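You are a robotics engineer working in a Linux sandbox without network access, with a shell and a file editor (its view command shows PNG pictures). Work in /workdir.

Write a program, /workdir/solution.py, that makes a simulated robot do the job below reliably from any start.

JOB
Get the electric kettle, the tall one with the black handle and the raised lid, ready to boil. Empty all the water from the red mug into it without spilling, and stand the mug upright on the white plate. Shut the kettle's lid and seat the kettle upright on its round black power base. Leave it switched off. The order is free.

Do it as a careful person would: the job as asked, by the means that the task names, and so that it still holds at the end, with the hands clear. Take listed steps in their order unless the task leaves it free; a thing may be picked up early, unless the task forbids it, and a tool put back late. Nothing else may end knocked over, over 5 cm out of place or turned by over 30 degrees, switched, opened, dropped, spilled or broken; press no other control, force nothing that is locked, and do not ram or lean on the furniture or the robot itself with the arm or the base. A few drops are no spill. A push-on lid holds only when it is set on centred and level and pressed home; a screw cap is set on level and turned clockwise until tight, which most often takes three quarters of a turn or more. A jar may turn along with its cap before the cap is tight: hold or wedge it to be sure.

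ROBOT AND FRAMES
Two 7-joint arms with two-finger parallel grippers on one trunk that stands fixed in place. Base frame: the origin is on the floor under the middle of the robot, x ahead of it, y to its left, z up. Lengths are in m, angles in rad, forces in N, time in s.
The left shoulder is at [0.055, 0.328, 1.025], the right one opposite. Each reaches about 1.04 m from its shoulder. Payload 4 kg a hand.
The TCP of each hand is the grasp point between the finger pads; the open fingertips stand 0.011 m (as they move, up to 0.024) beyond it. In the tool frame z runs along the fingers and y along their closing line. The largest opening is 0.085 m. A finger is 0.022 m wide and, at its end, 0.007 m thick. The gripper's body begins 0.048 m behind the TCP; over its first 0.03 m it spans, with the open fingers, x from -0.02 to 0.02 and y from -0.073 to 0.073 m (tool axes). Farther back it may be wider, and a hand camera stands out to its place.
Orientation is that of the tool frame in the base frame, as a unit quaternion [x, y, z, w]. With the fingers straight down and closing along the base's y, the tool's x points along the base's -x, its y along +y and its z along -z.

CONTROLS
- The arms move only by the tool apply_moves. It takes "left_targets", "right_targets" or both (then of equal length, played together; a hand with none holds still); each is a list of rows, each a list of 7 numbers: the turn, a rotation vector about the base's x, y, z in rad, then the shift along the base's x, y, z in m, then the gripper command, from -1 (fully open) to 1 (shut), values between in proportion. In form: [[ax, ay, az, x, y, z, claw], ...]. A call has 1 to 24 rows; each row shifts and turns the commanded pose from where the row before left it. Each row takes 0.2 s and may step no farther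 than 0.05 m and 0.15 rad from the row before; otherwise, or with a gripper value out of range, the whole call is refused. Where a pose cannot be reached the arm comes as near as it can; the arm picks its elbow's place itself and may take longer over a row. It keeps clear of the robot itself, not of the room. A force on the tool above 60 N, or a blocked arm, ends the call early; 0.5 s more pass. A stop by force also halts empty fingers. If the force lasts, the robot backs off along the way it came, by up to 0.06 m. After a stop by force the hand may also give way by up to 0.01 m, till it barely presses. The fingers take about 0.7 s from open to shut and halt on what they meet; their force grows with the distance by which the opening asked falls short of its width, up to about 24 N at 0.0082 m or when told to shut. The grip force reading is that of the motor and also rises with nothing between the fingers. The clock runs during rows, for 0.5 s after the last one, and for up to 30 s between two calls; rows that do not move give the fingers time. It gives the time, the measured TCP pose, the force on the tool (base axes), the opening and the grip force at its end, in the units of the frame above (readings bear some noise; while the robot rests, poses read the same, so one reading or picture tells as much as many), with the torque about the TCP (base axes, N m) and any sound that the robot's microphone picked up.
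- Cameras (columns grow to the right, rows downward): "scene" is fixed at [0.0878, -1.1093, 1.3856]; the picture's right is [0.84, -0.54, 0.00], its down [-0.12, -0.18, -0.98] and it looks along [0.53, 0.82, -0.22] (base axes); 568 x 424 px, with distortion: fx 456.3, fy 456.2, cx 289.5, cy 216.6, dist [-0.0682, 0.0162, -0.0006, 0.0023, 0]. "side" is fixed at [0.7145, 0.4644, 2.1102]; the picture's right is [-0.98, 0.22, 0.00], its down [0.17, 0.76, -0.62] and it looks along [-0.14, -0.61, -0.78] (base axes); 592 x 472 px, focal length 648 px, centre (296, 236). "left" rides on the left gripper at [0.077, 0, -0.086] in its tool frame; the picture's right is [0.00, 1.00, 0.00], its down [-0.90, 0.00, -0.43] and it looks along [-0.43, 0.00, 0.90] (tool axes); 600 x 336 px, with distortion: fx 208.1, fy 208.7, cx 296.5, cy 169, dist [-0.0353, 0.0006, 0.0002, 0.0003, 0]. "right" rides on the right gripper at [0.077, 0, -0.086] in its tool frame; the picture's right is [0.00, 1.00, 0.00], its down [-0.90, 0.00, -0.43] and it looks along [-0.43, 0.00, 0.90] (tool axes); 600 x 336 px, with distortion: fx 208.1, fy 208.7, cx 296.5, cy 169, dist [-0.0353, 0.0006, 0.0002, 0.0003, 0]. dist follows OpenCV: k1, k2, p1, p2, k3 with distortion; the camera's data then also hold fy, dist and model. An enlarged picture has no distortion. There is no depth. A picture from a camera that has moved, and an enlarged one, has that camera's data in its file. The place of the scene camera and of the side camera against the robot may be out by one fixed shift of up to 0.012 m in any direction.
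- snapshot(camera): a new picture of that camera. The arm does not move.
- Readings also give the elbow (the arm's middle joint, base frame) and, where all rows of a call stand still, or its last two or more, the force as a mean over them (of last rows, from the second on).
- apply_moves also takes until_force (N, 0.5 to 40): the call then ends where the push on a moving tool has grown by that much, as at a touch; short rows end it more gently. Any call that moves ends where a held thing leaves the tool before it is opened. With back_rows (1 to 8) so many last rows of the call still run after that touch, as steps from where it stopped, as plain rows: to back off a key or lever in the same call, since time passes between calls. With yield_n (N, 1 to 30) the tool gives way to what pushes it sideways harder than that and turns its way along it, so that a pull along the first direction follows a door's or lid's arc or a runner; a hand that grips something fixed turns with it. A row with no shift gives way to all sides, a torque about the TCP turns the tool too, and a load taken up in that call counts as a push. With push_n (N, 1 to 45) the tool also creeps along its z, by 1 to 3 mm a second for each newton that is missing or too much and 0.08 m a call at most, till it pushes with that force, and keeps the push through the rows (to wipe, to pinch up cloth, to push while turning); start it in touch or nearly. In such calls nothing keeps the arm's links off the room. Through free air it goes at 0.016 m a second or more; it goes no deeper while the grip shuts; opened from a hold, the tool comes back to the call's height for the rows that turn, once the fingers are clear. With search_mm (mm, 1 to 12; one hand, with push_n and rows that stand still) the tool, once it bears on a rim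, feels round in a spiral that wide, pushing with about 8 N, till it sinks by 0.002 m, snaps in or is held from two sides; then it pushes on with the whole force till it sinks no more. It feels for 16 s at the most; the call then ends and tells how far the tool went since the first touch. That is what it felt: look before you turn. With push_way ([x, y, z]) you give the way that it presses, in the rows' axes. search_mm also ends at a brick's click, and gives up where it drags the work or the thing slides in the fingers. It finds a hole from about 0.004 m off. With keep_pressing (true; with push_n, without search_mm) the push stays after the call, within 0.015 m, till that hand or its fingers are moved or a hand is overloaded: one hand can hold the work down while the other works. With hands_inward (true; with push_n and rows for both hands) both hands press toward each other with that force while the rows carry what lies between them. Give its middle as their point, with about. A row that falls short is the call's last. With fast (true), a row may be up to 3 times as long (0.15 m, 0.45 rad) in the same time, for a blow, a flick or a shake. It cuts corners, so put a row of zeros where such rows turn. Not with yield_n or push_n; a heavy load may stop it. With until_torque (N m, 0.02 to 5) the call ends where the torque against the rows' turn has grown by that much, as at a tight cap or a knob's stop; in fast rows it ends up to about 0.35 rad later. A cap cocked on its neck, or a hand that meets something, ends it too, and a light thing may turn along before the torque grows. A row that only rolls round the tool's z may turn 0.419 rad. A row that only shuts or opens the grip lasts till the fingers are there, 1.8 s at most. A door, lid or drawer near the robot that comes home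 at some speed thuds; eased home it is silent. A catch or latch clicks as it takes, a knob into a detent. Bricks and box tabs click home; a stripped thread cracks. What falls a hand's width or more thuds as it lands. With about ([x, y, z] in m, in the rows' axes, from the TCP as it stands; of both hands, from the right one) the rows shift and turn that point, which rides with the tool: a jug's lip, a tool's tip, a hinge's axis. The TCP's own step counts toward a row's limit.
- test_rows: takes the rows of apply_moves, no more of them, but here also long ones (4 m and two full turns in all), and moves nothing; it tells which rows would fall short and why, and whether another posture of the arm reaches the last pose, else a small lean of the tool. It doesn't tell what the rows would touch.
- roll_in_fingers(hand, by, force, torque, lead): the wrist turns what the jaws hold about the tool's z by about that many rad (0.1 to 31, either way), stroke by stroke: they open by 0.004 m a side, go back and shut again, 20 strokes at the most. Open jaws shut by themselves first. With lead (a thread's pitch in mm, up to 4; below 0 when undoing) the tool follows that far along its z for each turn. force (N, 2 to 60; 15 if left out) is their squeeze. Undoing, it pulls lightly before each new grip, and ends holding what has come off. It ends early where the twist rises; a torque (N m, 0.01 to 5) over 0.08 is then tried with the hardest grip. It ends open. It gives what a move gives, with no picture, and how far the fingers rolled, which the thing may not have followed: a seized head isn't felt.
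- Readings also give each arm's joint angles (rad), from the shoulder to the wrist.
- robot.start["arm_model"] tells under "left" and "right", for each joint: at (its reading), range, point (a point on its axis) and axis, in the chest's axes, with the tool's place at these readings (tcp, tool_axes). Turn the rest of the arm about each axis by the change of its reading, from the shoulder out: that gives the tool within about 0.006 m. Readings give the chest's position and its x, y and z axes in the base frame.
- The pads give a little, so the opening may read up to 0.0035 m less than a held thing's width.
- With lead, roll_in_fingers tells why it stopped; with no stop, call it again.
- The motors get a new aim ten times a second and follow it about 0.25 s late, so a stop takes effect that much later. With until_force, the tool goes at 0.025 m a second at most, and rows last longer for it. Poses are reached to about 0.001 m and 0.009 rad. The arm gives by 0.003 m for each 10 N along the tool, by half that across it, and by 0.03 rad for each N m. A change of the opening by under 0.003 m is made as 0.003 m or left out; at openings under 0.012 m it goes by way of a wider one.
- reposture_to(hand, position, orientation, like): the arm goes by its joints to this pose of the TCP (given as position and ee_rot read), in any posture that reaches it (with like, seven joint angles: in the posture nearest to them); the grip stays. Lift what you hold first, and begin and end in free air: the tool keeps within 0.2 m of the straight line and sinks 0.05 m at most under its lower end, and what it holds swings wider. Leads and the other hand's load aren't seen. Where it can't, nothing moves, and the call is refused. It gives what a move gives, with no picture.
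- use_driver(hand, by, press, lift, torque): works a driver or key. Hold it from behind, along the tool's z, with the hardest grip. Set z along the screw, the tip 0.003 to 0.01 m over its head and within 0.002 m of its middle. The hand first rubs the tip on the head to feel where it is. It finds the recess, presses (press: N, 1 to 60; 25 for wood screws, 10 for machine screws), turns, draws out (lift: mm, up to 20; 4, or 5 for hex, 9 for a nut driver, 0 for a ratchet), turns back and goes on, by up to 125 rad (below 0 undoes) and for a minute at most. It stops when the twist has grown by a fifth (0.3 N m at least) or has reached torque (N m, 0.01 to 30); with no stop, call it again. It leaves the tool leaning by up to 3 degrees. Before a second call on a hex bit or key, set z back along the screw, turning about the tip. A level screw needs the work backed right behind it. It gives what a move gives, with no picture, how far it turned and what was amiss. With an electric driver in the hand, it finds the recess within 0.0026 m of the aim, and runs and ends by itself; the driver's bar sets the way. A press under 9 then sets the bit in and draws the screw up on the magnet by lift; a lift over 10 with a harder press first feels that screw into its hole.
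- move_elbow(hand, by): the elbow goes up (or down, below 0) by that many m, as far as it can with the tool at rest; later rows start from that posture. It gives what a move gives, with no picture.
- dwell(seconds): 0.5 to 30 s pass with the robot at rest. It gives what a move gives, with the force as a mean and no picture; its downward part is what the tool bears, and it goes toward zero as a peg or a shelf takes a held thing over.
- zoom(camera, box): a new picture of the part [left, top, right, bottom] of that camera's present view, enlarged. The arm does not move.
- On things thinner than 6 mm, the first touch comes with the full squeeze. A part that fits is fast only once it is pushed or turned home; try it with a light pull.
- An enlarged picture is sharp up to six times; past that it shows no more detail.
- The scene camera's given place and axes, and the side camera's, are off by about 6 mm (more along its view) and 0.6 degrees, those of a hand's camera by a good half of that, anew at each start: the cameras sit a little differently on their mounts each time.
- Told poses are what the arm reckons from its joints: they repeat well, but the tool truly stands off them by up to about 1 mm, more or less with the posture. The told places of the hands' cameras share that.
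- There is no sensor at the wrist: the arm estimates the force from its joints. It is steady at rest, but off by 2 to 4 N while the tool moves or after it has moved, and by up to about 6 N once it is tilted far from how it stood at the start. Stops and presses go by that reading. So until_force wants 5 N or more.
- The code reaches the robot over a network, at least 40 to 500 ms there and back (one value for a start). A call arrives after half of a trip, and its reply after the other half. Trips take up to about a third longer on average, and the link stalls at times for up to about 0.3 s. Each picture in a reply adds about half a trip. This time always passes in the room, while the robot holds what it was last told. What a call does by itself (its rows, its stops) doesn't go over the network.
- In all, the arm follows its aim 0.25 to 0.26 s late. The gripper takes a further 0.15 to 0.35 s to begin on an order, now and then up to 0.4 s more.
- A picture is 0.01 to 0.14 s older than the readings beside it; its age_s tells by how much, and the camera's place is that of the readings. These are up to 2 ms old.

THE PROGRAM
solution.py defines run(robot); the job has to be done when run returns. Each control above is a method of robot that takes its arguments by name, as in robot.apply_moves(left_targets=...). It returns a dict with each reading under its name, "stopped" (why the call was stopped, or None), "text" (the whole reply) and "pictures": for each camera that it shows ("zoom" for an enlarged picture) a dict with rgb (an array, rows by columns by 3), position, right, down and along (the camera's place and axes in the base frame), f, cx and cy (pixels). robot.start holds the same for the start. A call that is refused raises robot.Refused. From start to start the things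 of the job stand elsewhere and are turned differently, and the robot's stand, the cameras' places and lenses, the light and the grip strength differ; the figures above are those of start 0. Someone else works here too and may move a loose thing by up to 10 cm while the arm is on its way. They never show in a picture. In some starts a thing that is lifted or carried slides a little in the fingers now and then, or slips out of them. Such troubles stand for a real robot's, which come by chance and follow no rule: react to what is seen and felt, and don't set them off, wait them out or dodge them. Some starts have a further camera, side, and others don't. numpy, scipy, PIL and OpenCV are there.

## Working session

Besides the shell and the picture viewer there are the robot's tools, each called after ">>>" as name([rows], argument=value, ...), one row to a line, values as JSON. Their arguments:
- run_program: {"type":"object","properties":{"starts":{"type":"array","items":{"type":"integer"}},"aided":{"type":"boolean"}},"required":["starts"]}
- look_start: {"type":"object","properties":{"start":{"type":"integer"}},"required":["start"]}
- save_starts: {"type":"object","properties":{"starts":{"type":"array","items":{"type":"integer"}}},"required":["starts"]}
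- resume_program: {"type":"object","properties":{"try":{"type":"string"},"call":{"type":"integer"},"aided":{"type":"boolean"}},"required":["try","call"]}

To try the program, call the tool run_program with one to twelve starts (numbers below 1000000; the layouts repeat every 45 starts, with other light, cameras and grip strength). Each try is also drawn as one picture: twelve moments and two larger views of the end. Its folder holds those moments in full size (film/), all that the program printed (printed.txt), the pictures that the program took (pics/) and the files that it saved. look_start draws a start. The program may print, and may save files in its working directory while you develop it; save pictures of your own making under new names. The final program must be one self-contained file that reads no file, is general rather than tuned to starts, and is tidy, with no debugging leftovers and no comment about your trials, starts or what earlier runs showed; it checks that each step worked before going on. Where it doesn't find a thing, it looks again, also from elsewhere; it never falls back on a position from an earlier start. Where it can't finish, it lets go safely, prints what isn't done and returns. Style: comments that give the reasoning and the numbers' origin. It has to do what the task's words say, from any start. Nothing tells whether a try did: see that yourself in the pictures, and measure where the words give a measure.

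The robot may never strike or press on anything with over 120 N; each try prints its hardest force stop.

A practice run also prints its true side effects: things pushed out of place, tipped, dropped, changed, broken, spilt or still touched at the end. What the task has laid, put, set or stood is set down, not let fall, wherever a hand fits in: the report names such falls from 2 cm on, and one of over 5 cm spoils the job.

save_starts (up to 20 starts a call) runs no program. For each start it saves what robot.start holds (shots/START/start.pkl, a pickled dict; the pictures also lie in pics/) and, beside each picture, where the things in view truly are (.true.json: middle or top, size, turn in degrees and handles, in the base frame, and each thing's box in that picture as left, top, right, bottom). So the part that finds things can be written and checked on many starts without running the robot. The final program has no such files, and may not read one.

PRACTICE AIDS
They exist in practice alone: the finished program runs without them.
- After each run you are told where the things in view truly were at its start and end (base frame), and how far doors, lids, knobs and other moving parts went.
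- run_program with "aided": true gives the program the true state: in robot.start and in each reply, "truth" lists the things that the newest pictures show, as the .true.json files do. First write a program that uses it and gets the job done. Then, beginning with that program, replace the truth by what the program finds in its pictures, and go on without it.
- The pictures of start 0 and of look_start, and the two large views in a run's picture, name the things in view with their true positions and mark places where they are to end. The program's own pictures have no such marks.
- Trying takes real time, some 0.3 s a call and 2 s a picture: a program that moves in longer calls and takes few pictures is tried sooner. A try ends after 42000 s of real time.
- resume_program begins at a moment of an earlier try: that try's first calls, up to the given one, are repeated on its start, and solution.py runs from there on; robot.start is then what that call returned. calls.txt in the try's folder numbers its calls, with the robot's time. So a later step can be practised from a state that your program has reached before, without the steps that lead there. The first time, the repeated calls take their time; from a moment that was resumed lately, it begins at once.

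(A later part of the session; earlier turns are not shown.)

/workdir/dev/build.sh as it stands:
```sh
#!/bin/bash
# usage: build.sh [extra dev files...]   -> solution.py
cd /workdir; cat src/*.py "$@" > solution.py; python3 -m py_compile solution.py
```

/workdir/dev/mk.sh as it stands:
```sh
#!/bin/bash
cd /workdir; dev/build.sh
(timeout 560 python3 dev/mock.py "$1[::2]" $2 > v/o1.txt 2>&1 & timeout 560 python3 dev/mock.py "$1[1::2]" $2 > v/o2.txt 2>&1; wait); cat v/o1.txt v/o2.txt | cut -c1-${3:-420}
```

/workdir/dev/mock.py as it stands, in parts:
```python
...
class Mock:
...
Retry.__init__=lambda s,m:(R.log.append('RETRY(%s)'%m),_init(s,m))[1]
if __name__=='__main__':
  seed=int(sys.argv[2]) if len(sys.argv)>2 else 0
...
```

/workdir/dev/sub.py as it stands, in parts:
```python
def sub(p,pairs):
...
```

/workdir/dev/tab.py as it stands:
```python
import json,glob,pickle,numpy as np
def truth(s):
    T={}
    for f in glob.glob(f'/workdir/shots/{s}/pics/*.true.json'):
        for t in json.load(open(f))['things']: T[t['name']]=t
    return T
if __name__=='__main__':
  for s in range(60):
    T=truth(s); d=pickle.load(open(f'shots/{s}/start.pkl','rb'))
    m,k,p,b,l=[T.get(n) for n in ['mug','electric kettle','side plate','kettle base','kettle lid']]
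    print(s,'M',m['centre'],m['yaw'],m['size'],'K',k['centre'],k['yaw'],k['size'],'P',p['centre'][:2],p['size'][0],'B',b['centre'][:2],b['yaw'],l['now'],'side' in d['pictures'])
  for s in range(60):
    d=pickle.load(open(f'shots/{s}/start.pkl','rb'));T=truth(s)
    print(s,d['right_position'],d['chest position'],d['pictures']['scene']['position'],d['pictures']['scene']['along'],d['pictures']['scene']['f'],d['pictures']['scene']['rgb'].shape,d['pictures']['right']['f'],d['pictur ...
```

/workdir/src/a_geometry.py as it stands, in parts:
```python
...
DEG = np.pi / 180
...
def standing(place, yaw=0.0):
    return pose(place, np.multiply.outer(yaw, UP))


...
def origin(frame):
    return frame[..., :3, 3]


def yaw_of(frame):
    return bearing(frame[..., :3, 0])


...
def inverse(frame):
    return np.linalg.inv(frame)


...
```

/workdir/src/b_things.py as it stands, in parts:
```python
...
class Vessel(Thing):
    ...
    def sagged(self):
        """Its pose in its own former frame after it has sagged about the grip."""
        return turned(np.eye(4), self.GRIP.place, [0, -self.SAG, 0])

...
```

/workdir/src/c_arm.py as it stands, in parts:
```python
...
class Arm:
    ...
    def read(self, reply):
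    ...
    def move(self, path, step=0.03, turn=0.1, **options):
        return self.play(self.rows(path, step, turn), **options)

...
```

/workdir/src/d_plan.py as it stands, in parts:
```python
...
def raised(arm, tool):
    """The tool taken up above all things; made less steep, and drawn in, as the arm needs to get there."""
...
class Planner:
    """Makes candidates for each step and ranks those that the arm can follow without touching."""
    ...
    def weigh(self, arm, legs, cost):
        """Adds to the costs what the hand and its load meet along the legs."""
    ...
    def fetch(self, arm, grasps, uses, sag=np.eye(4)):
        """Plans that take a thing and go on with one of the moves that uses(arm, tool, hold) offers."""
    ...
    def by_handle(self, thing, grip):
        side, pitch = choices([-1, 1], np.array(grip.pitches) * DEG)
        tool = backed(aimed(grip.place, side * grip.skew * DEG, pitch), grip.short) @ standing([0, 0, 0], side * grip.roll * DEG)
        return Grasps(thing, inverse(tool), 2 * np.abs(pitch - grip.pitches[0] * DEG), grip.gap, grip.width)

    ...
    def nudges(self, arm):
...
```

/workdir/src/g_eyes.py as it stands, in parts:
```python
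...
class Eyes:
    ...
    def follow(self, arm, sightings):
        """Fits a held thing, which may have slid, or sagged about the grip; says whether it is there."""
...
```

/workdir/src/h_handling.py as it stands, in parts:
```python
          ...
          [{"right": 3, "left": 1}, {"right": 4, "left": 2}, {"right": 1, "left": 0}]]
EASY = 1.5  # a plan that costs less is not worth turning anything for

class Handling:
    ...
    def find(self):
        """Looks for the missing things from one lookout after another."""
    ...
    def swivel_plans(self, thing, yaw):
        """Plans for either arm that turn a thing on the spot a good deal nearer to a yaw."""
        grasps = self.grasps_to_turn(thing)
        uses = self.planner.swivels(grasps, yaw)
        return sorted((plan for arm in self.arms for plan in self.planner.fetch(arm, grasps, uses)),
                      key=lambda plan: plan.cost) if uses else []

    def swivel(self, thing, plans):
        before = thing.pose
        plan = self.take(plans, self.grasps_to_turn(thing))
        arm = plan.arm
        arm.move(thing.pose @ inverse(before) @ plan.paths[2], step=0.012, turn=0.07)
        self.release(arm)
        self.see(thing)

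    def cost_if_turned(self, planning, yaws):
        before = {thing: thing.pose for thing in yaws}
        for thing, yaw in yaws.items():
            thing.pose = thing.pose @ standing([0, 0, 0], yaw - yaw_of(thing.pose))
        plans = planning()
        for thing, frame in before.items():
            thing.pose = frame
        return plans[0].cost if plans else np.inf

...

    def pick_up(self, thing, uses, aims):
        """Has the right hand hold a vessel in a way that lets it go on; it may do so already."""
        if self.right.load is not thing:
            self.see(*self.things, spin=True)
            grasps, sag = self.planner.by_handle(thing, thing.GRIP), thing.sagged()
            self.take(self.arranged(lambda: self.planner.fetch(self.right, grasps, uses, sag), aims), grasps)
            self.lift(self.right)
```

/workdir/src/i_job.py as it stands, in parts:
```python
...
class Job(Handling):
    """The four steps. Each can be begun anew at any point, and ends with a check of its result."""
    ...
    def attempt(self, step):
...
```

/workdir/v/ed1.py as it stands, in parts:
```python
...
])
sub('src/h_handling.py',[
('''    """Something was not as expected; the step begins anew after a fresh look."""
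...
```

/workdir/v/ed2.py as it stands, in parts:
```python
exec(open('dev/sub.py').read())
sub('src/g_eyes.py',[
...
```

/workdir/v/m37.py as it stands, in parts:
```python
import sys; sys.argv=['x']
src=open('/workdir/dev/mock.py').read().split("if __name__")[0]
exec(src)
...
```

```bash
cd /workdir && cat > v/m39.py <<'E'
import sys; sys.argv=['x']
src=open('/workdir/dev/mock.py').read().split("if __name__")[0]
exec(src)
n=int(os.environ.get('N',39))
R=Mock(n,0); R.stage=''
job=Job(R)
for arm in job.arms: arm.move(raised(arm, arm.pose), step=0.04)
job.find()
P=job.planner; m,k=job.mug,job.kettle
g=P.by_handle(m,m.GRIP)
planning=lambda: P.fetch(job.right,g,P.pours,m.sagged())
print('kettle ',' '.join('%5d'%y for y in range(-180,180,30)))
for my in (-130,-110,-90,-70,-50,-30,0,60,120,180):
    print('%6d '%my,' '.join('%5.1f'%job.cost_if_turned(planning,{m:my*DEG,k:ky*DEG}) for ky in range(-180,180,30)),flush=True)
E
timeout 550 python3 v/m39.py
```

```text
kettle   -180  -150  -120   -90   -60   -30     0    30    60    90   120   150
  -130    inf   inf   inf   inf   inf   inf   4.6   4.6   4.9   5.5   inf   inf
  -110    inf   inf   inf   inf   inf   inf   inf   inf   inf   inf   inf   inf
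   -90    inf   inf   inf   inf   inf   inf   inf   inf   inf   inf   inf   inf
   -70    inf   inf   inf   inf   inf   inf   inf   inf   inf   inf   inf   inf
   -50    inf   inf   inf   inf   inf   inf   5.0   3.2   3.2   3.3   3.7   3.8
   -30    inf   inf   inf   inf   inf   inf   4.9   1.6   1.6   1.6   1.9   2.0
     0    inf   inf   inf   inf   inf   inf   inf   inf   inf   inf   inf   inf
    60    inf   inf   inf   inf   inf   inf   inf   inf   inf   inf   inf   inf
   120    inf   inf   inf   inf   inf   inf   inf   inf   inf   inf   inf   inf
   180    inf   inf   inf   inf   inf   inf   inf   inf   inf   inf   inf   inf
```

```bash
cd /workdir && python3 - <<'E'
exec(open('dev/sub.py').read())
sub('src/h_handling.py',[(("    def cost_if_turned(self","    def pick_up(self"),'''    def cost_if_turned(self, planning, poses):
        before = {thing: thing.pose for thing in poses}
        for thing in poses:
            thing.pose = poses[thing]
        plans = planning()
        for thing in poses:
            thing.pose = before[thing]
        return plans[0].cost if plans else np.inf

    def turn_options(self, thing, yaws, hopeful):
        """The swivels toward each yaw, with the pose that they leave, or that more of them might."""
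        for yaw in np.array(yaws) * DEG:
            plans = self.swivel_plans(thing, yaw)
            if plans:
                reached = plans[0].paths[2][-1] @ inverse(plans[0].paths[1][-1]) @ thing.pose
                yield thing, thing.pose @ standing([0, 0, 0], yaw - yaw_of(thing.pose)) if hopeful else reached, plans

    def arranged(self, planning, aims):
        """The plans for a step, after turning vessels toward some of their aims if that is worth it."""
        plans = planning()
        for _ in range(5):
            least, chosen = plans[0].cost if plans else np.inf, None
            if least < EASY:
                break
            options = [[None, *self.turn_options(thing, yaws, least > HARD)] for thing, yaws in aims.items()]
            mixes = [[turn for turn in mix if turn] for mix in product(*options)][1:]
            efforts = [sum(1 + found[0].cost / 2 for _, _, found in mix) for mix in mixes]
            for effort, mix in sorted(zip(efforts, mixes), key=lambda pair: pair[0]):
                if effort < least - 0.3:
                    cost = effort + self.cost_if_turned(planning, {thing: frame for thing, frame, _ in mix})
                    least, chosen = min((least, chosen), (cost, mix), key=lambda pair: pair[0])
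            if not chosen:
                break
            thing, _, found = chosen[0]
            self.swivel(thing, found)
            plans = planning()
        return plans

'''),
("EASY = 1.5  # a plan that costs less is not worth turning anything for","EASY, HARD = 1.5, 10  # a plan that costs less is not worth turning anything for; one that costs more, worth many turns")])
E
grep -n "def pick_up" -B3 -A3 src/h_handling.py; cat dev/sub.py; dev/mk.sh "range(23,45)" "" 300
```

```text
284-            plans = planning()
285-        return plans
286-
287:    def pick_up(self, thing, uses, aims):
288-        """Has the right hand hold a vessel in a way that lets it go on; it may do so already."""
289-        if self.right.load is not thing:
290-            self.see(*self.things, spin=True)
def sub(p,pairs):
    s=open(p).read()
    for a,b in pairs:
        if isinstance(a,tuple):
            i=s.index(a[0]); j=s.index(a[1],i) if a[1] else len(s); s=s[:i]+b+s[j:]
        else:
            assert s.count(a)==1,(p,a,s.count(a)); s=s.replace(a,b)
    open(p,'w').write(s)
23 ok  m129 k-106 t374+39 rep2 d0.75 tq0.78 ez1.29 l:ket -106>-180 r:mug 129>-50 c3.6 c0.3 c0.3 c0.7  
25 ok  m88 k-88 t295+16 rep3 d0.74 tq0.90 ez1.35 c2.2 c0.5 c0.2 c1.8  
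27 ok  m102 k172 t337+21 rep4 d0.67 tq0.85 ez1.35 r:mug 102>-49 c2.0 c0.6 c0.2 c0.7  
29 ok  m65 k-15 t297+14 rep5 d0.76 tq0.94 ez1.22 c2.2 c1.3 c0.2 c2.2  
31 ok  m-13 k-96 t400+24 rep3 d0.84 tq0.90 ez1.25 r:ket -96>-30 r:mug -13>-180 c2.6 c1.2 c0.4 r:ket -30>-70 c1.2  
33 ok  m50 k-173 t329+29 rep2 d0.76 tq0.83 ez1.31 r:mug 50>-49 c3.2 c0.4 c0.2 c0.9  
35 ok  m34 k88 t321+20 rep2 d0.79 tq0.91 ez1.31 r:mug 34>-50 c1.7 c1.1 c0.3 c1.3  
37 ok  m94 k96 t447+21 rep3 d0.84 tq1.03 ez1.19 c2.1 r:ket 59>20 c1.9 RETRY(no way found to carry it on) c6.9 c1.5 c0.2 c3.6  
39 ok  m-89 k-89 t370+39 rep4 d0.70 tq0.91 ez1.12 r:ket -89>-10 r:mug -89>-50 c7.7 c1.4 c0.2 c2.2  
41 ok  m19 k-180 t359+26 rep4 d0.88 tq1.03 ez1.25 r:ket -180>109 r:mug 19>-50 c1.9 c0.8 c0.4 c2.1  
43 ok  m8 k166 t328+17 rep4 d0.81 tq0.92 ez1.31 r:mug 8>-49 c2.0 c0.6 c0.2 c1.3  
24 ok  m103 k29 t401+20 rep6 d0.79 tq0.90 ez1.29 r:mug 103>-49 c1.6 c1.1 c0.2 l:ket 29>140 c3.2  
26 ok  m42 k-87 t290+14 rep3 d0.73 tq0.90 ez1.30 c3.6 c0.6 c0.2 c1.7  
28 ok  m19 k74 t373+19 rep4 d0.86 tq1.01 ez1.24 r:mug 19>-49 c1.2 c0.6 c0.3 l:ket 74>139 c2.3  
30 ok  m-99 k-9 t364+13 rep5 d0.83 tq1.02 ez1.22 r:mug -99>179 c2.0 r:ket -9>-89 c0.5 c0.4 c1.8  
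32 ok  m-89 k-174 t319+15 rep3 d0.75 tq0.91 ez1.31 r:mug -89>-50 c2.5 c0.6 c0.4 c0.9  
34 ok  m-15 k138 t332+12 rep3 d0.88 tq1.01 ez1.23 l:mug -15>-50 c1.3 c0.6 c0.4 c2.0  
36 ok  m131 k-119 t350+18 rep6 d0.78 tq0.92 ez1.28 r:ket -119>-29 c2.8 c1.5 c0.4 c1.9  
38 ok  m-174 k-101 t366+34 rep3 d0.66 tq0.70 ez1.29 l:ket -101>-180 r:mug -174>-49 c1.8 c0.5 c0.2 c0.5  
40 ok  m-82 k-24 t338+13 rep3 d0.83 tq0.97 ez1.26 r:mug -82>-180 c2.1 c1.3 c0.2 c1.9  
42 ok  m-162 k39 t301+30 rep5 d0.74 tq1.00 ez1.23 c3.9 c0.8 c0.2 c7.7  
44 ok  m-89 k46 t387+16 rep6 d0.76 tq0.86 ez1.16 r:mug -89>-50 c1.5 c0.9 c0.2 l:ket 46>140 c2.3  
```

```bash
cd /workdir && dev/mk.sh "range(0,23)" 2 330
```

```text
 0 ok  m179 k-109 t323+19 rep3 d0.80 tq0.93 ez1.21 MOVED plate r:ket -109>-29 c2.8 c1.3 c0.2 c2.0  
 2 ok  m-84 k132 t325+17 rep2 d0.71 tq0.91 ez1.14 MOVED power base r:mug -84>-50 c1.7 c0.8 c0.2 c2.2  
 4 ok  m-70 k137 t325+16 rep4 d0.77 tq0.80 ez1.23 c2.4 MOVED power base c0.8 c0.2 r:ket 137>179 c1.1  
 6 ok  m126 k-20 t325+17 rep2 d0.76 tq0.92 ez1.28 MOVED plate r:mug 126>179 c3.0 RETRY(the plate has moved) c1.1 c0.2 c1.2  
 8 ok  m28 k71 t396+38 rep2 d0.86 tq1.06 ez1.26 r:mug 28>-49 c3.0 MOVED mug RETRY(the mug has moved) c2.5 RETRY(no way found to carry it on) c3.5 c1.4 c0.6 c3.7  
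10 ok  m106 k81 t340+17 rep3 d0.75 tq0.88 ez1.31 r:mug 106>-50 c1.0 MOVED plate RETRY(the plate has moved) c0.4 c0.5 c1.2  
12 ok  m41 k83 t333+12 rep4 d0.77 tq0.89 ez1.29 r:mug 41>-49 c1.1 c1.4 c0.2 c1.4  
14 ok  m-1 k130 t347+34 rep2 d0.90 tq1.06 ez1.16 MOVED kettle r:mug -1>-49 c2.6 c0.5 c0.2 r:ket 130>-180 c4.4  
16 ok  m-98 k-151 t377+37 rep3 d0.76 tq0.81 ez1.29 l:ket -151>-180 MOVED mug RETRY(the mug has moved) r:mug -98>-50 c2.2 c0.5 c0.2 c0.9  
18 ok  m-134 k44 t339+12 rep2 d0.78 tq0.85 ez1.16 c1.8 MOVED plate RETRY(the plate has moved) c0.9 c0.4 l:ket 44>139 c1.7  
20 ok  m-146 k-124 t376+26 rep5 d0.71 tq0.91 ez1.18 r:ket -124>0 c4.3 MOVED kettle l:ket 0>110 c1.0 c0.2 c1.2 {'mug-kettle@convey': -3} 
22 ok  m32 k152 t344+14 rep3 d0.84 tq0.95 ez1.30 MOVED kettle r:mug 32>-49 c2.5 RETRY(the kettle has moved) c2.4 c0.4 c0.4 c1.2  
 1 ok  m14 k-153 t362+43 rep4 d0.65 tq0.73 ez1.31 MOVED plate l:ket -153>-179 r:mug 14>-50 c2.9 RETRY(the plate has moved) c0.5 c0.2 c1.0  
 3 ok  m83 k104 t332+25 rep3 d0.78 tq0.94 ez1.28 MOVED power base r:mug 83>-49 c2.0 c1.1 c0.2 c1.4  
 5 ok  m63 k-19 t345+19 rep2 d0.88 tq1.02 ez1.21 MOVED kettle r:mug 63>179 c1.6 RETRY(the kettle has moved) c1.5 c1.4 c0.3 c4.4  
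 7 ok  m136 k71 t328+21 rep2 d0.67 tq0.89 ez1.31 r:mug 136>-49 c2.7 c1.4 c0.2 c0.0  
 9 ok  m-75 k-74 t339+23 rep3 d0.80 tq0.94 ez1.24 r:mug -75>179 c3.5 c0.5 MOVED power base c0.2 c2.7  
11 ok  m-141 k68 t364+22 rep3 d0.77 tq0.98 ez1.10 c2.1 MOVED plate RETRY(the arm fell short) RETRY(no way found to carry it on) c3.1 c0.7 c0.2 c3.6 {'hand-mug@withdraw': -8} 
13 ok  m-39 k-18 t347+18 rep3 d0.65 tq0.83 ez1.28 MOVED kettle r:mug -39>-179 c2.8 RETRY(the kettle has moved) c2.2 c1.2 c0.2 c1.1  
15 ok  m-119 k-43 t341+22 rep4 d0.70 tq0.73 ez1.25 MOVED kettle r:mug -119>-179 c3.9 RETRY(the kettle has moved) c3.8 c0.8 c0.2 c1.2  
17 ok  m69 k-137 t344+14 rep5 d0.80 tq0.96 ez1.27 MOVED kettle r:ket -137>-30 c1.5 c1.6 c0.4 c2.5  
19 ok  m63 k-120 t381+36 rep5 d0.87 tq1.05 ez1.27 MOVED kettle RETRY(the kettle has moved) r:ket -120>-30 c1.8 c1.3 c0.2 c2.0  
21 ok  m158 k-170 t326+24 rep1 d0.88 tq1.06 ez1.24 MOVED plate r:mug 158>-50 c2.6 RETRY(the plate has moved) c0.5 c0.2 c2.7  
```

```bash
cd /workdir && dev/mk.sh "range(23,45)" 2 330
```

```text
23 ok  m-89 k-140 t334+30 rep3 d0.75 tq0.82 ez1.29 l:ket -140>-179 c4.2 MOVED plate RETRY(the plate has moved) c0.5 c0.2 c0.7  
25 ok  m125 k-112 t298+11 rep4 d0.74 tq0.86 ez1.35 c3.2 c0.3 c0.2 c0.5  
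27 ok  m100 k168 t346+21 rep4 d0.73 tq0.91 ez1.35 r:mug 100>-49 c2.1 c0.6 c0.2 c0.8 MOVED power base RETRY(the power base has moved)  
29 ok  m-155 k136 t381+42 rep7 d0.76 tq0.86 ez1.24 MOVED kettle r:mug -155>-50 c1.9 c0.7 c0.2 l:ket 136>-109 c3.2  
31 ok  m3 k39 t390+11 rep4 d0.84 tq0.97 ez1.16 MOVED plate l:mug 3>-49 c1.4 RETRY(the plate has moved) c1.3 c0.4 l:ket 39>140 c1.2  
33 ok  m-98 k-144 t381+45 rep3 d0.76 tq0.82 ez1.27 MOVED mug l:ket -144>-169 RETRY(the mug has moved) l:mug -98>-49 c2.7 c0.4 c0.2 c0.9  
35 ok  m33 k-69 t380+27 rep6 d0.79 tq0.90 ez1.24 MOVED plate r:ket -69>-29 r:mug 33>-180 c2.8 RETRY(the plate has moved) c1.2 c0.5 c1.5  
37 ok  m85 k-56 t345+10 rep2 d0.84 tq0.95 ez1.27 c1.0 MOVED plate c0.8 c1.2 c0.2 c1.4  
39 ok  m92 k175 t442+65 rep8 d0.70 tq0.98 ez1.29 MOVED mug r:ket 175>80 RETRY(the mug has moved) r:mug 92>-49 c3.2 RETRY(the arm fell short) c0.5 c0.2 c1.5  
41 ok  m-83 k126 t318+34 rep2 d0.90 tq1.05 ez1.18 MOVED power base r:mug -83>-50 c2.0 c0.6 c0.4 c4.6  
43 ok  m-2 k-55 t328+26 rep2 d0.81 tq0.88 ez1.28 r:mug -2>-179 c3.2 c0.6 c0.2 c1.5  
24 ok  m117 k-61 t345+37 rep1 d0.79 tq0.84 ez1.22 l:mug 117>179 c3.4 MOVED mug RETRY(the mug has moved) c3.8 c0.5 c0.5 c1.9  
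26 ok  m105 k-13 t354+20 rep5 d0.78 tq0.95 ez1.21 l:mug 105>180 c3.0 MOVED power base c1.6 c0.2 c2.1  
28 ok  m79 k56 t430+18 rep5 d0.86 tq1.02 ez1.05 c1.8 MOVED plate RETRY(the arm fell short) RETRY(no way found to carry it on) c2.4 c0.8 c0.3 l:ket 56>140 c2.2 {'mug-kettle@convey': -6, 'mug-kettle@put_back': -7, 'hand-mug@withdraw': -18} 
30 BAD m80 k-4 t247+7 rep1 d0.83 tq0.00 ez1.30 MOVED kettle r:mug 80>180 c1.7 RETRY(the kettle has moved) c1.4 c- RETRY(no way found for the arm) c- RETRY(no way found for the arm) c- RETRY(no way found for the arm) c- RETRY(no way found for the arm) c- RETRY(no way found for the arm) c- RETRY(no way found for the arm) c- RETRY(
32 ok  m-49 k-81 t315+18 rep2 d0.75 tq0.96 ez1.17 MOVED plate r:ket -81>-9 c4.9 RETRY(the plate has moved) c1.3 c0.2 c2.9  
34 ok  m94 k119 t369+18 rep4 d0.88 tq1.03 ez1.21 r:mug 94>-50 c1.2 MOVED kettle RETRY(the kettle has moved) c0.9 c0.6 r:ket 119>140 c1.9  
36 ok  m-108 k172 t292+9 rep3 d0.78 tq0.81 ez1.31 c3.0 c0.3 c0.4 c1.5  
38 ok  m153 k28 t392+30 rep4 d0.66 tq0.76 ez1.31 MOVED kettle RETRY(the kettle has moved) r:mug 153>-50 c1.3 c1.1 c0.2 l:ket 28>139 c2.8  
40 ok  m-23 k158 t367+25 rep2 d0.86 tq1.01 ez1.26 c3.3 RETRY(no way found to carry it on) MOVED power base r:mug -23>-49 c2.3 c0.3 c0.2 c1.8  
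42 ok  m46 k175 t336+24 rep4 d0.74 tq0.87 ez1.33 r:mug 46>-50 c2.6 MOVED kettle SPILL 0.087 27 SPILL 0.087 28 RETRY(the kettle has moved) c0.7 c0.3 c1.3 {'mug-kettle@convey': -5} 
44 ok  m120 k27 t389+19 rep7 d0.70 tq0.87 ez1.29 MOVED power base r:mug 120>-49 c1.7 c1.3 c0.2 l:ket 27>139 c2.2  
```

```bash
cd /workdir && cat > v/m30.py <<'E'
import sys; sys.argv=['x']
src=open('/workdir/dev/mock.py').read().split("if __name__")[0]
exec(src)
n=int(os.environ.get('N',30))
R=Mock(n,2,jit=True,move=True); R.stage=''
job=Job(R)
for arm in job.arms: arm.move(raised(arm, arm.pose), step=0.04)
job.attempt(job.empty_mug); job.attempt(job.place_mug)
print(R.log)
for t in job.things: print(t.name,t.place,yaw_of(t.pose)/DEG)
P=job.planner
_rank=Planner.rank
def rank(s,arm,legs,cost,from_here=False):
    out=_rank(s,arm,legs,cost,from_here); print(arm.side,len(cost),[int(np.isfinite(s.weigh(arm,[l],cost)).sum()) for l in legs],int(np.isfinite(s.weigh(arm,legs,cost)).sum()),[round(p.cost,1) for p in out[:3]]); return out
Planner.rank=rank
for a in job.arms: P.nudges(a)
for y in (110,180,-90): job.swivel_plans(job.kettle,y*DEG)
E
python3 v/m30.py
```

```text
['MOVED kettle', 'r:mug 80>180', 'c1.7', 'RETRY(the kettle has moved)', 'c1.4']
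mug [ 0.64  -0.407  0.926] 69.99999999999997
kettle [0.656 0.155 0.92 ] -4.116834753973779
plate [ 0.64  -0.406  0.92 ] 0.0
power base [ 0.887 -0.441  0.92 ] 0.0
right 51 [0, 9, 25] 0 []
left 51 [0, 21, 39] 0 []
```

```bash
cd /workdir && grep -H "RETRY" runs/02[24]_start*/out.txt | cut -c1-150; python3 dev/lay.py | awk '{print}' | cut -c1-100
```

```text
runs/022_start0/out.txt:  189 [134/96] RETRY no way found to carry it on [ 1. -2.  0.] 0.0244
runs/022_start0/out.txt:  515 [450/333] RETRY stopped in row 22 (right hand): the arm was blocked; the commanded pose is now the measured one [  1.   
runs/022_start0/out.txt:  517 [452/333] RETRY stopped in row 5 (right hand): the arm was blocked; the commanded pose is now the measured one [  0.   0
runs/022_start0/out.txt:  520 [454/333] RETRY stopped in row 5 (right hand): the arm was blocked; the commanded pose is now the measured one [ -1.   0
runs/022_start0/out.txt:  555 [479/351] RETRY no way found to carry it on [ 0. -1.  0.] 0.0464
runs/022_start0/out.txt:  576 [520/387] RETRY the kettle has moved [ 0. -2.  1.] 0.0464
runs/022_start0/out.txt:  688 [635/475] RETRY the kettle does not stand well on the power base [-0. -1. -1.] 0.0456
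runs/022_start0/out.txt:  736 [686/517] RETRY stopped in row 9 (right hand): the arm was blocked; the commanded pose is now the measured one [-2. -2. 
runs/022_start0/out.txt:  738 [688/517] RETRY the arm fell short [ -0.  -2. -13.] 0.0264
runs/022_start0/out.txt:  740 [690/517] RETRY stopped in row 5 (right hand): the arm was blocked; the commanded pose is now the measured one [-2. -1. 
runs/022_start0/out.txt:  743 [692/517] RETRY stopped in row 5 (right hand): the arm was blocked; the commanded pose is now the measured one [-3. -1. 
runs/022_start0/out.txt:  746 [694/517] RETRY stopped in row 5 (right hand): the arm was blocked; the commanded pose is now the measured one [-2. -2. 
runs/022_start0/out.txt:  761 [705/521] RETRY no way found to carry it on [ 0. -2. -0.] 0.0464
runs/022_start1/out.txt:  280 [221/164] RETRY the mug does not stand well on the plate [ 1.  0. -3.] 0.0244
runs/022_start1/out.txt:  424 [360/270] RETRY the mug does not stand well on the plate [ 0.  2. -1.] 0.0244
runs/022_start1/out.txt:  508 [462/352] RETRY the mug does not stand well on the plate [ 0.  1. -2.] 0.0236
runs/022_start1/out.txt:  713 [691/533] RETRY the kettle has slid in the fingers [ -1.  -0. -18.] 0.0292
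runs/022_start1/out.txt:  767 [758/587] RETRY the mug is not to be seen [ 1. -0. -1.] 0.0456
runs/022_start10/out.txt:  380 [388/283] RETRY stopped in row 23 (right hand): the arm was blocked; the commanded pose is now the measured one [ -1.  
runs/022_start10/out.txt:  382 [390/283] RETRY stopped in row 5 (right hand): the arm was blocked; the commanded pose is now the measured one [ -0.   
runs/022_start10/out.txt:  412 [414/300] RETRY no way found to carry it on [-0. -2. -1.] 0.0464
runs/022_start10/out.txt:  412 [432/318] RETRY the kettle is not to be seen [-0. -2. -1.] 0.0464
runs/022_start13/out.txt:  332 [240/173] RETRY the plate has moved [-4. -1. -3.] 0.012
runs/022_start13/out.txt:  349 [265/194] RETRY the plate has moved [-3. -3. -4.] 0.012
runs/022_start13/out.txt:  366 [290/215] RETRY the plate has moved [-3. -1. -3.] 0.012
runs/022_start13/out.txt:  384 [315/236] RETRY the plate has moved [-3. -3. -4.] 0.012
runs/022_start13/out.txt:  401 [340/257] RETRY the plate has moved [-3. -2. -4.] 0.012
runs/022_start13/out.txt:  418 [365/278] RETRY the plate has moved [-3. -2. -4.] 0.012
runs/022_start13/out.txt:  434 [390/299] RETRY the plate has moved [-3. -2. -4.] 0.012
runs/022_start13/out.txt:  451 [415/320] RETRY the plate has moved [-3. -2. -4.] 0.012
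runs/022_start13/out.txt:  467 [440/341] RETRY the plate has moved [-4. -1. -4.] 0.012
runs/022_start13/out.txt:  483 [465/362] RETRY the plate has moved [-3. -2. -3.] 0.012
runs/022_start13/out.txt:  500 [490/383] RETRY the plate has moved [-3. -2. -3.] 0.012
runs/022_start13/out.txt:  517 [515/404] RETRY the plate has moved [-3. -2. -4.] 0.012
runs/022_start2/out.txt:  210 [163/127] RETRY the mug has slid in the fingers [ 2. -1. -1.] 0.0117
runs/022_start2/out.txt:  247 [176/131] RETRY no way found to carry it on [2. 2. 2.] 0.0239
runs/022_start2/out.txt:  309 [239/182] RETRY the mug has slid in the fingers [ 1.  2. -2.] 0.012
runs/022_start2/out.txt:  531 [429/322] RETRY the kettle is not seen in the hand [  2.   1. -12.] 0.026
runs/022_start2/out.txt:  552 [446/330] RETRY the kettle is not seen in the hand [  1.   2. -10.] 0.026
runs/022_start2/out.txt:  572 [463/338] RETRY the kettle is not seen in the hand [  1.   2. -10.] 0.026
runs/022_start2/out.txt:  592 [480/346] RETRY the kettle is not seen in the hand [  2.   2. -10.] 0.026
runs/022_start2/out.txt:  612 [497/354] RETRY the kettle is not seen in the hand [  2.   1. -11.] 0.026
runs/022_start2/out.txt:  632 [514/362] RETRY the kettle is not seen in the hand [  2.   1. -11.] 0.026
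runs/022_start2/out.txt:  653 [531/370] RETRY the kettle is not seen in the hand [ 1.  1. -9.] 0.026
runs/022_start2/out.txt:  672 [548/378] RETRY the kettle is not seen in the hand [ 2.  1. -9.] 0.026
runs/022_start2/out.txt:  692 [565/386] RETRY the kettle is not seen in the hand [ 2.  1. -9.] 0.026
runs/022_start2/out.txt:  711 [582/394] RETRY the kettle is not seen in the hand [  1.   1. -10.] 0.026
runs/022_start2/out.txt:  730 [599/402] RETRY the kettle is not seen in the hand [ 1.  1. -9.] 0.026
runs/022_start2/out.txt:  750 [616/410] RETRY the kettle is not seen in the hand [  1.   2. -10.] 0.026
runs/022_start30/out.txt:  356 [389/285] RETRY stopped in row 19 (right hand): the arm was blocked; the commanded pose is now the measured one [-2. -0
runs/022_start30/out.txt:  358 [391/285] RETRY stopped in row 5 (right hand): the arm was blocked; the commanded pose is now the measured one [-1. -0.
runs/022_start30/out.txt:  361 [393/285] RETRY stopped in row 5 (right hand): the arm was blocked; the commanded pose is now the measured one [ -1.   
runs/022_start30/out.txt:  394 [416/300] RETRY no way found to carry it on [1. 2. 0.] 0.0459
runs/022_start30/out.txt:  442 [484/354] RETRY stopped in row 15 (right hand): the arm was blocked; the commanded pose is now the measured one [-1.  4
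runs/022_start30/out.txt:  444 [486/354] RETRY stopped in row 5 (right hand): the arm was blocked; the commanded pose is now the measured one [ -1.   
runs/022_start30/out.txt:  446 [488/354] RETRY stopped in row 5 (right hand): the arm was blocked; the commanded pose is now the measured one [-2.  4.
runs/022_start30/out.txt:  449 [490/354] RETRY stopped in row 5 (right hand): the arm was blocked; the commanded pose is now the measured one [-2.  2.
runs/022_start30/out.txt:  473 [502/358] RETRY no way found to carry it on [ 1.  2. -1.] 0.0465
runs/022_start30/out.txt:  526 [572/415] RETRY stopped in row 15 (right hand): the arm was blocked; the commanded pose is now the measured one [ -0.  
runs/022_start30/out.txt:  529 [574/415] RETRY stopped in row 5 (right hand): the arm was blocked; the commanded pose is now the measured one [ -2.   
runs/022_start30/out.txt:  532 [576/415] RETRY stopped in row 5 (right hand): the arm was blocked; the commanded pose is now the measured one [-1.  2.
runs/022_start36/out.txt:  286 [277/192] RETRY stopped in row 9 (right hand): the arm was blocked; the commanded pose is now the measured one [  0.  -
runs/022_start36/out.txt:  288 [279/192] RETRY stopped in row 6 (right hand): the arm was blocked; the commanded pose is now the measured one [ 1. -3.
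runs/022_start36/out.txt:  304 [289/195] RETRY no way found to carry it on [ 0. -1.  2.] 0.046
runs/022_start36/out.txt:  359 [355/244] RETRY the kettle met nothing to stand on [-4. -6.  3.] 0.0281
runs/022_start36/out.txt:  361 [357/244] RETRY the arm fell short [ -2.   0. -14.] 0.0312
runs/022_start36/out.txt:  364 [359/244] RETRY stopped in row 5 (right hand): the arm was blocked; the commanded pose is now the measured one [-2. -1.
runs/022_start36/out.txt:  366 [361/244] RETRY stopped in row 5 (right hand): the arm was blocked; the commanded pose is now the measured one [-2. -1.
runs/022_start36/out.txt:  368 [363/244] RETRY stopped in row 5 (right hand): the arm was blocked; the commanded pose is now the measured one [-2. -2.
runs/022_start36/out.txt:  371 [365/244] RETRY stopped in row 4 (right hand): the arm was blocked; the commanded pose is now the measured one [-3. -2.
runs/022_start36/out.txt:  373 [367/244] RETRY stopped in row 4 (right hand): the arm was blocked; the commanded pose is now the measured one [-3. -1.
runs/022_start36/out.txt:  374 [369/244] RETRY the arm fell short [-3. -0. -9.] 0.0312
runs/022_start36/out.txt:  376 [371/244] RETRY stopped in row 4 (right hand): the arm was blocked; the commanded pose is now the measured one [-2.  0.
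runs/022_start5/out.txt:  375 [355/267] RETRY stopped in row 11 (right hand): the held thing left the tool; the commanded pose is now the measured one
runs/022_start7/out.txt:  383 [365/278] RETRY the kettle has slid in the fingers [  2.  -0. -18.] 0.0336
runs/022_start7/out.txt:  423 [413/315] RETRY the kettle does not stand well on the power base [ 2. -1. -1.] 0.0456
runs/024_start1/out.txt:  174 [128/89] RETRY no way found to carry it on [ 0. -1. -2.] 0.024
runs/024_start1/out.txt:  434 [387/290] RETRY the kettle has slid in the fingers [  0.   1. -19.] 0.0408
runs/024_start1/out.txt:  486 [435/326] RETRY the kettle does not stand well on the power base [-0. -1. -1.] 0.0548
runs/024_start14/out.txt:  281 [251/176] RETRY the lid did not latch [-0.  3. -1.] 0.0
runs/024_start14/out.txt:  320 [297/200] RETRY the lid did not latch [-1.  3. -1.] 0.0
runs/024_start14/out.txt:  358 [343/224] RETRY the lid did not latch [-1.  2. -2.] 0.0
runs/024_start14/out.txt:  394 [389/248] RETRY the lid did not latch [-1.  1. -2.] 0.0
runs/024_start14/out.txt:  432 [435/272] RETRY the lid did not latch [-2.  0. -2.] 0.0
runs/024_start14/out.txt:  468 [481/296] RETRY the lid did not latch [-3.  2. -1.] 0.0
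runs/024_start14/out.txt:  503 [527/320] RETRY the lid did not latch [ 0.  0. -5.] 0.0
runs/024_start14/out.txt:  539 [573/344] RETRY the lid did not latch [-1.  1. -0.] 0.0
runs/024_start14/out.txt:  576 [619/368] RETRY the lid did not latch [-2.  1. -2.] 0.0
runs/024_start14/out.txt:  612 [665/392] RETRY the lid did not latch [-0.  1. -2.] 0.0
runs/024_start14/out.txt:  649 [711/416] RETRY the lid did not latch [-3.  2. -2.] 0.0
runs/024_start14/out.txt:  686 [757/440] RETRY the lid did not latch [-1.  1. -1.] 0.0
runs/024_start2/out.txt:  196 [154/123] RETRY the mug has slid in the fingers [ 0. -1. -1.] 0.012
runs/024_start2/out.txt:  237 [166/127] RETRY no way found to carry it on [1. 2. 1.] 0.0244
runs/024_start2/out.txt:  371 [272/207] RETRY the mug has slid in the fingers [ 2. -1. -3.] 0.0117
runs/024_start2/out.txt:  589 [456/349] RETRY the kettle has slid in the fingers [  1.  -1. -14.] 0.04
runs/024_start2/out.txt:  645 [504/384] RETRY the kettle does not stand well on the power base [ 2. -2.  1.] 0.0549
runs/024_start2/out.txt:  760 [600/456] RETRY the kettle has slid in the fingers [  1.  -1. -16.] 0.0468
runs/024_start21/out.txt:  269 [350/266] RETRY the power base has moved [ -0.  -2. -15.] 0.0371
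runs/024_start21/out.txt:  273 [359/273] RETRY the kettle has slid in the fingers [ -1.  -0. -14.] 0.0368
runs/024_start21/out.txt:  292 [391/299] RETRY the kettle met nothing to stand on [-5. -3.  4.] 0.0368
runs/024_start21/out.txt:  321 [404/303] RETRY no way found to carry it on [1. 2. 1.] 0.0551
runs/024_start36/out.txt:  229 [235/166] RETRY no way found for the arm [ 0. -2.  1.] 0.0
runs/024_start36/out.txt:  229 [251/182] RETRY no way found for the arm [ 0. -2.  1.] 0.0
runs/024_start36/out.txt:  229 [267/198] RETRY no way found for the arm [ 0. -2.  1.] 0.0
runs/024_start36/out.txt:  229 [283/214] RETRY no way found for the arm [ 0. -2.  1.] 0.0
runs/024_start36/out.txt:  229 [299/230] RETRY no way found for the arm [ 0. -2.  1.] 0.0
runs/024_start36/out.txt:  229 [315/246] RETRY no way found for the arm [ 0. -2.  1.] 0.0
runs/024_start36/out.txt:  229 [331/262] RETRY no way found for the arm [ 0. -2.  1.] 0.0
runs/024_start36/out.txt:  229 [347/278] RETRY no way found for the arm [ 0. -2.  1.] 0.0
runs/024_start36/out.txt:  229 [363/294] RETRY no way found for the arm [ 0. -2.  1.] 0.0
runs/024_start36/out.txt:  229 [379/310] RETRY no way found for the arm [ 0. -2.  1.] 0.0
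runs/024_start36/out.txt:  229 [395/326] RETRY no way found for the arm [ 0. -2.  1.] 0.0
runs/024_start36/out.txt:  229 [411/342] RETRY no way found for the arm [ 0. -2.  1.] 0.0
runs/024_start5/out.txt:  359 [327/243] RETRY no way found to carry it on [ 2. -1.  3.] 0.0553
runs/024_start8/out.txt:  402 [318/234] RETRY stopped in row 10 (right hand): the arm was blocked; the commanded pose is now the measured one [  1.  -
runs/024_start8/out.txt:  423 [329/238] RETRY no way found to carry it on [ 1. -1. -1.] 0.0552
runs/024_start8/out.txt:  496 [398/292] RETRY the arm fell short [ -2.   1. -15.] 0.0405
runs/024_start8/out.txt:  529 [411/296] RETRY no way found to carry it on [ 1. -2. -1.] 0.0556
runs/024_start8/out.txt:  597 [477/349] RETRY stopped in row 13 (right hand): the arm was blocked; the commanded pose is now the measured one [ -2.   
runs/024_start8/out.txt:  599 [487/357] RETRY the kettle has slid in the fingers [ -2.   0. -16.] 0.0412
0 o ( 0.60  0.12) M ( 0.51 -0.27) 126 K ( 0.66 -0.08) -170 P ( 0.57 -0.51) B ( 0.83 -0.57) 0
1 o ( 0.55  0.17) M ( 0.48 -0.20) -165 K ( 0.57 -0.03) -167 P ( 0.51 -0.39) B ( 0.71 -0.41) 6
2 o ( 0.60  0.17) M ( 0.53 -0.17) -28 K ( 0.57  0.01) 153 P ( 0.56 -0.47) B ( 0.68 -0.61) 0
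3 o ( 0.55  0.17) M ( 0.47 -0.21) -20 K ( 0.64 -0.00) 162 P ( 0.50 -0.47) B ( 0.76 -0.49) 0
4 o ( 0.60  0.12) M ( 0.57 -0.23) -84 K ( 0.55 -0.06) 23 P ( 0.57 -0.56) B ( 0.79 -0.35) 0
5 o ( 0.70  0.22) M ( 0.62 -0.14) -86 K ( 0.61  0.03) 80 P ( 0.64 -0.39) B ( 0.94 -0.39) 0
6 o ( 0.60  0.12) M ( 0.53 -0.27) -6 K ( 0.57 -0.05) 20 P ( 0.53 -0.46) B ( 0.77 -0.61) 0
7 o ( 0.55  0.07) M ( 0.47 -0.39) -141 K ( 0.58 -0.12) 73 P ( 0.52 -0.62) B ( 0.73 -0.36) 171
8 o ( 0.50 -0.08) M ( 0.47 -0.46) -138 K ( 0.48 -0.26) 5 P ( 0.44 -0.73) B ( 0.76 -0.83) 0
9 o ( 0.60  0.17) M ( 0.50 -0.26) 3 K ( 0.59  0.02) -105 P ( 0.56 -0.51) B ( 0.80 -0.38) 0
10 o ( 0.60  0.17) M ( 0.50 -0.19) 25 K ( 0.60 -0.03) 14 P ( 0.55 -0.50) B ( 0.79 -0.52) 0
11 o ( 0.60  0.17) M ( 0.51 -0.19) -122 K ( 0.66 -0.02) 113 P ( 0.55 -0.47) B ( 0.84 -0.33) 0
12 o ( 0.60  0.17) M ( 0.52 -0.21) 14 K ( 0.60  0.02) 159 P ( 0.56 -0.48) B ( 0.81 -0.52) 0
13 o ( 0.55  0.12) M ( 0.53 -0.24) -95 K ( 0.55 -0.00) -94 P ( 0.51 -0.52) B ( 0.71 -0.39) 5
14 o ( 0.60  0.17) M ( 0.55 -0.24) 147 K ( 0.56 -0.01) 159 P ( 0.60 -0.44) B ( 0.93 -0.56) 0
15 o ( 0.55  0.17) M ( 0.44 -0.25) 90 K ( 0.62 -0.02) 123 P ( 0.48 -0.48) B ( 0.77 -0.33) 9
16 o ( 0.60  0.12) M ( 0.56 -0.28) 108 K ( 0.57 -0.07) 124 P ( 0.55 -0.46) B ( 0.80 -0.53) 0
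17 o ( 0.60  0.17) M ( 0.52 -0.23) -62 K ( 0.64 -0.02) 140 P ( 0.56 -0.49) B ( 0.83 -0.56) 0
18 o ( 0.70  0.22) M ( 0.59 -0.27) 49 K ( 0.62 -0.02) 9 P ( 0.71 -0.49) B ( 0.84 -0.25) 5
19 o ( 0.60  0.12) M ( 0.53 -0.29) -5 K ( 0.58 -0.05) -45 P ( 0.55 -0.52) B ( 0.88 -0.63) 0
20 o ( 0.60  0.17) M ( 0.56 -0.30) 70 K ( 0.55  0.01) -7 P ( 0.58 -0.53) B ( 0.77 -0.38) 3
21 o ( 0.55  0.12) M ( 0.50 -0.31) 175 K ( 0.59 -0.00) -83 P ( 0.57 -0.55) B ( 0.91 -0.60) 0
22 o ( 0.70  0.22) M ( 0.67 -0.17) 78 K ( 0.64  0.02) 78 P ( 0.62 -0.34) B ( 0.89 -0.39) 0
23 o ( 0.60  0.12) M ( 0.54 -0.38) 129 K ( 0.62 -0.01) -107 P ( 0.65 -0.60) B ( 0.81 -0.40) 177
24 o ( 0.55  0.12) M ( 0.47 -0.28) 103 K ( 0.59 -0.08) 29 P ( 0.51 -0.58) B ( 0.80 -0.62) 0
25 o ( 0.55  0.17) M ( 0.46 -0.03) 88 K ( 0.60  0.01) -88 P ( 0.52 -0.49) B ( 0.79 -0.51) 0
26 o ( 0.55  0.17) M ( 0.49 -0.23) 42 K ( 0.58  0.04) -87 P ( 0.50 -0.49) B ( 0.76 -0.55) 0
27 o ( 0.55  0.17) M ( 0.49 -0.22) 102 K ( 0.62  0.01) 172 P ( 0.52 -0.52) B ( 0.72 -0.47) 0
28 o ( 0.70  0.22) M ( 0.58 -0.17) 20 K ( 0.66  0.03) 74 P ( 0.65 -0.36) B ( 0.91 -0.50) 2
29 o ( 0.60  0.02) M ( 0.50 -0.36) 65 K ( 0.55 -0.11) -16 P ( 0.55 -0.64) B ( 0.80 -0.49) 0
30 o ( 0.70  0.22) M ( 0.68 -0.12) -99 K ( 0.64  0.07) -10 P ( 0.64 -0.41) B ( 0.89 -0.44) 1
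31 o ( 0.70  0.22) M ( 0.60 -0.19) -14 K ( 0.65  0.09) -96 P ( 0.65 -0.40) B ( 0.90 -0.37) 2
32 o ( 0.60  0.12) M ( 0.53 -0.23) -90 K ( 0.57 -0.09) -174 P ( 0.57 -0.43) B ( 0.79 -0.50) 0
33 o ( 0.55  0.17) M ( 0.45 -0.20) 50 K ( 0.62  0.03) -173 P ( 0.50 -0.51) B ( 0.79 -0.55) 0
34 o ( 0.70  0.22) M ( 0.64 -0.19) -16 K ( 0.67  0.03) 138 P ( 0.64 -0.49) B ( 0.93 -0.38) 0
35 o ( 0.60  0.12) M ( 0.53 -0.26) 34 K ( 0.56 -0.09) 88 P ( 0.55 -0.46) B ( 0.83 -0.54) 0
36 o ( 0.70  0.22) M ( 0.66 -0.19) 131 K ( 0.65  0.07) -119 P ( 0.68 -0.48) B ( 0.82 -0.45) 10
37 o ( 0.65 -0.03) M ( 0.71 -0.21) 94 K ( 0.57 -0.22) 96 P ( 0.61 -0.66) B ( 0.90 -0.47) 0
38 o ( 0.55  0.12) M ( 0.48 -0.28) -174 K ( 0.59 -0.01) -101 P ( 0.61 -0.58) B ( 0.72 -0.26) 169
39 o ( 0.55  0.17) M ( 0.46 -0.07) -90 K ( 0.58  0.02) -90 P ( 0.51 -0.33) B ( 0.76 -0.33) 10
40 o ( 0.70  0.22) M ( 0.62 -0.14) -82 K ( 0.62  0.04) -24 P ( 0.65 -0.39) B ( 0.88 -0.36) 0
41 o ( 0.70  0.22) M ( 0.60 -0.16) 19 K ( 0.67  0.02) -180 P ( 0.65 -0.37) B ( 0.94 -0.31) 0
42 o ( 0.55  0.07) M ( 0.51 -0.33) -162 K ( 0.53 -0.13) 39 P ( 0.52 -0.52) B ( 0.74 -0.58) 0
43 o ( 0.60  0.12) M ( 0.55 -0.23) 8 K ( 0.61 -0.04) 166 P ( 0.56 -0.50) B ( 0.84 -0.54) 0
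44 o ( 0.60  0.12) M ( 0.53 -0.23) -90 K ( 0.63 -0.08) 47 P ( 0.55 -0.44) B ( 0.79 -0.52) 1
```

```bash
cd /workdir && cat > v/m28.py <<'E'
import sys; sys.argv=['x']
src=open('/workdir/dev/mock.py').read().split("if __name__")[0]
exec(src)
n=int(os.environ.get('N',28))
R=Mock(n,2,jit=True,move=True); R.stage=''
job=Job(R)
for arm in job.arms: arm.move(raised(arm, arm.pose), step=0.04)
_go=Job.go
def go(s,arm,path,**o):
    q0=arm.angles.copy(); path=np.reshape(path,(-1,4,4))
    po,sl=arm.chain.follow(q0[None],path[None])
    try: _go(s,arm,path,**o)
    except Retry as e:
        print('FAIL',R.stage,e,'\nq0',q0,'\nplanned',po[0],sl,'\nreal',arm.angles,origin(arm.pose),origin(path[-1])); raise
Job.go=go
_conf=Job.confirmed
def conf(s,plans):
    p=_conf(s,plans)
    if p and s.right.load:
        po,sl=p.arm.chain.follow(p.arm.angles[None],np.concatenate(p.paths)[None]); print('plan cost %.1f slack %.2f maxstep %.2f'%(p.cost,sl[0],np.abs(np.diff(po[0],axis=0)).max()),'minq6',np.abs(po[0][:,5]).min(),'minq2',np.abs(po[0][:,1]).min())
    return p
Job.confirmed=conf
job.attempt(job.empty_mug); job.attempt(job.place_mug)
print(R.log,R.hits)
E
python3 v/m28.py; N=11 python3 v/m28.py
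```

```text
plan cost 3.1 slack 0.15 maxstep 0.66 minq6 0.17706056010172105 minq2 0.00646505323711476
FAIL convey the arm fell short 
q0 [ 0.94   0.339  0.047  1.512 -1.941 -1.205  1.499] 
planned [[ 0.92   0.199  0.007  1.704 -1.863 -0.958  1.53 ]
 [ 0.857  0.077  0.001  1.85  -1.805 -0.649  1.611]
 [ 0.768 -0.008  0.052  1.939 -1.852 -0.27   1.825]
 [ 0.809 -0.03   0.289  1.963 -1.197  0.18   1.358]
 [ 0.742  0.038  0.437  1.895 -1.358  0.635  1.692]
 [ 0.634  0.185  0.514  1.743 -1.356  1.076  1.817]
 [ 0.524  0.371  0.52   1.507 -1.353  1.45   1.88 ]] [0.568] 
real [ 3.011 -1.525  0.431  1.505 -1.678 -1.567  3.054] [0.511 0.027 1.208] [0.511 0.027 1.208]
plan cost 2.1 slack 0.35 maxstep 0.62 minq6 0.14414463348524975 minq2 0.007089437376899115
plan cost 2.3 slack 0.53 maxstep 0.63 minq6 0.011555957297432024 minq2 0.053060793709739845
['c1.8', 'MOVED plate', 'RETRY(the arm fell short)', 'RETRY(no way found to carry it on)', 'c2.4'] {'mug-kettle@convey': -6, 'mug-kettle@put_back': -7, 'hand-mug@withdraw': -18}
plan cost 1.3 slack 0.28 maxstep 0.57 minq6 0.13401997218692552 minq2 0.0276024856165809
FAIL convey the arm fell short 
q0 [ 1.082  0.056  0.072  1.878 -2.006 -1.528  1.084] 
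planned [[ 1.001 -0.043  0.129  1.978 -1.89  -1.212  1.21 ]
 [ 0.906 -0.106  0.255  2.033 -1.786 -0.818  1.351]
 [ 0.816 -0.093  0.448  2.017 -1.755 -0.356  1.544]
 [ 0.841  0.027  0.791  1.917 -1.275  0.183  1.219]
 [ 0.603  0.257  0.861  1.718 -1.493  0.72   1.466]
 [ 0.367  0.493  0.831  1.422 -1.559  1.123  1.474]
 [ 0.147  0.73   0.746  0.986 -1.616  1.39   1.38 ]] [0.498] 
real [ 2.66  -1.391  0.721  0.988 -1.657 -1.293  3.054] [ 0.799 -0.204  1.208] [ 0.799 -0.204  1.208]
plan cost 2.1 slack 0.18 maxstep 0.23 minq6 0.6034665574118164 minq2 0.005924285747329347
plan cost 0.6 slack 0.43 maxstep 0.25 minq6 0.7586557539049446 minq2 0.0986377858192672
['c2.1', 'MOVED plate', 'RETRY(the arm fell short)', 'RETRY(no way found to carry it on)', 'c3.1'] {'hand-mug@withdraw': -8}
```

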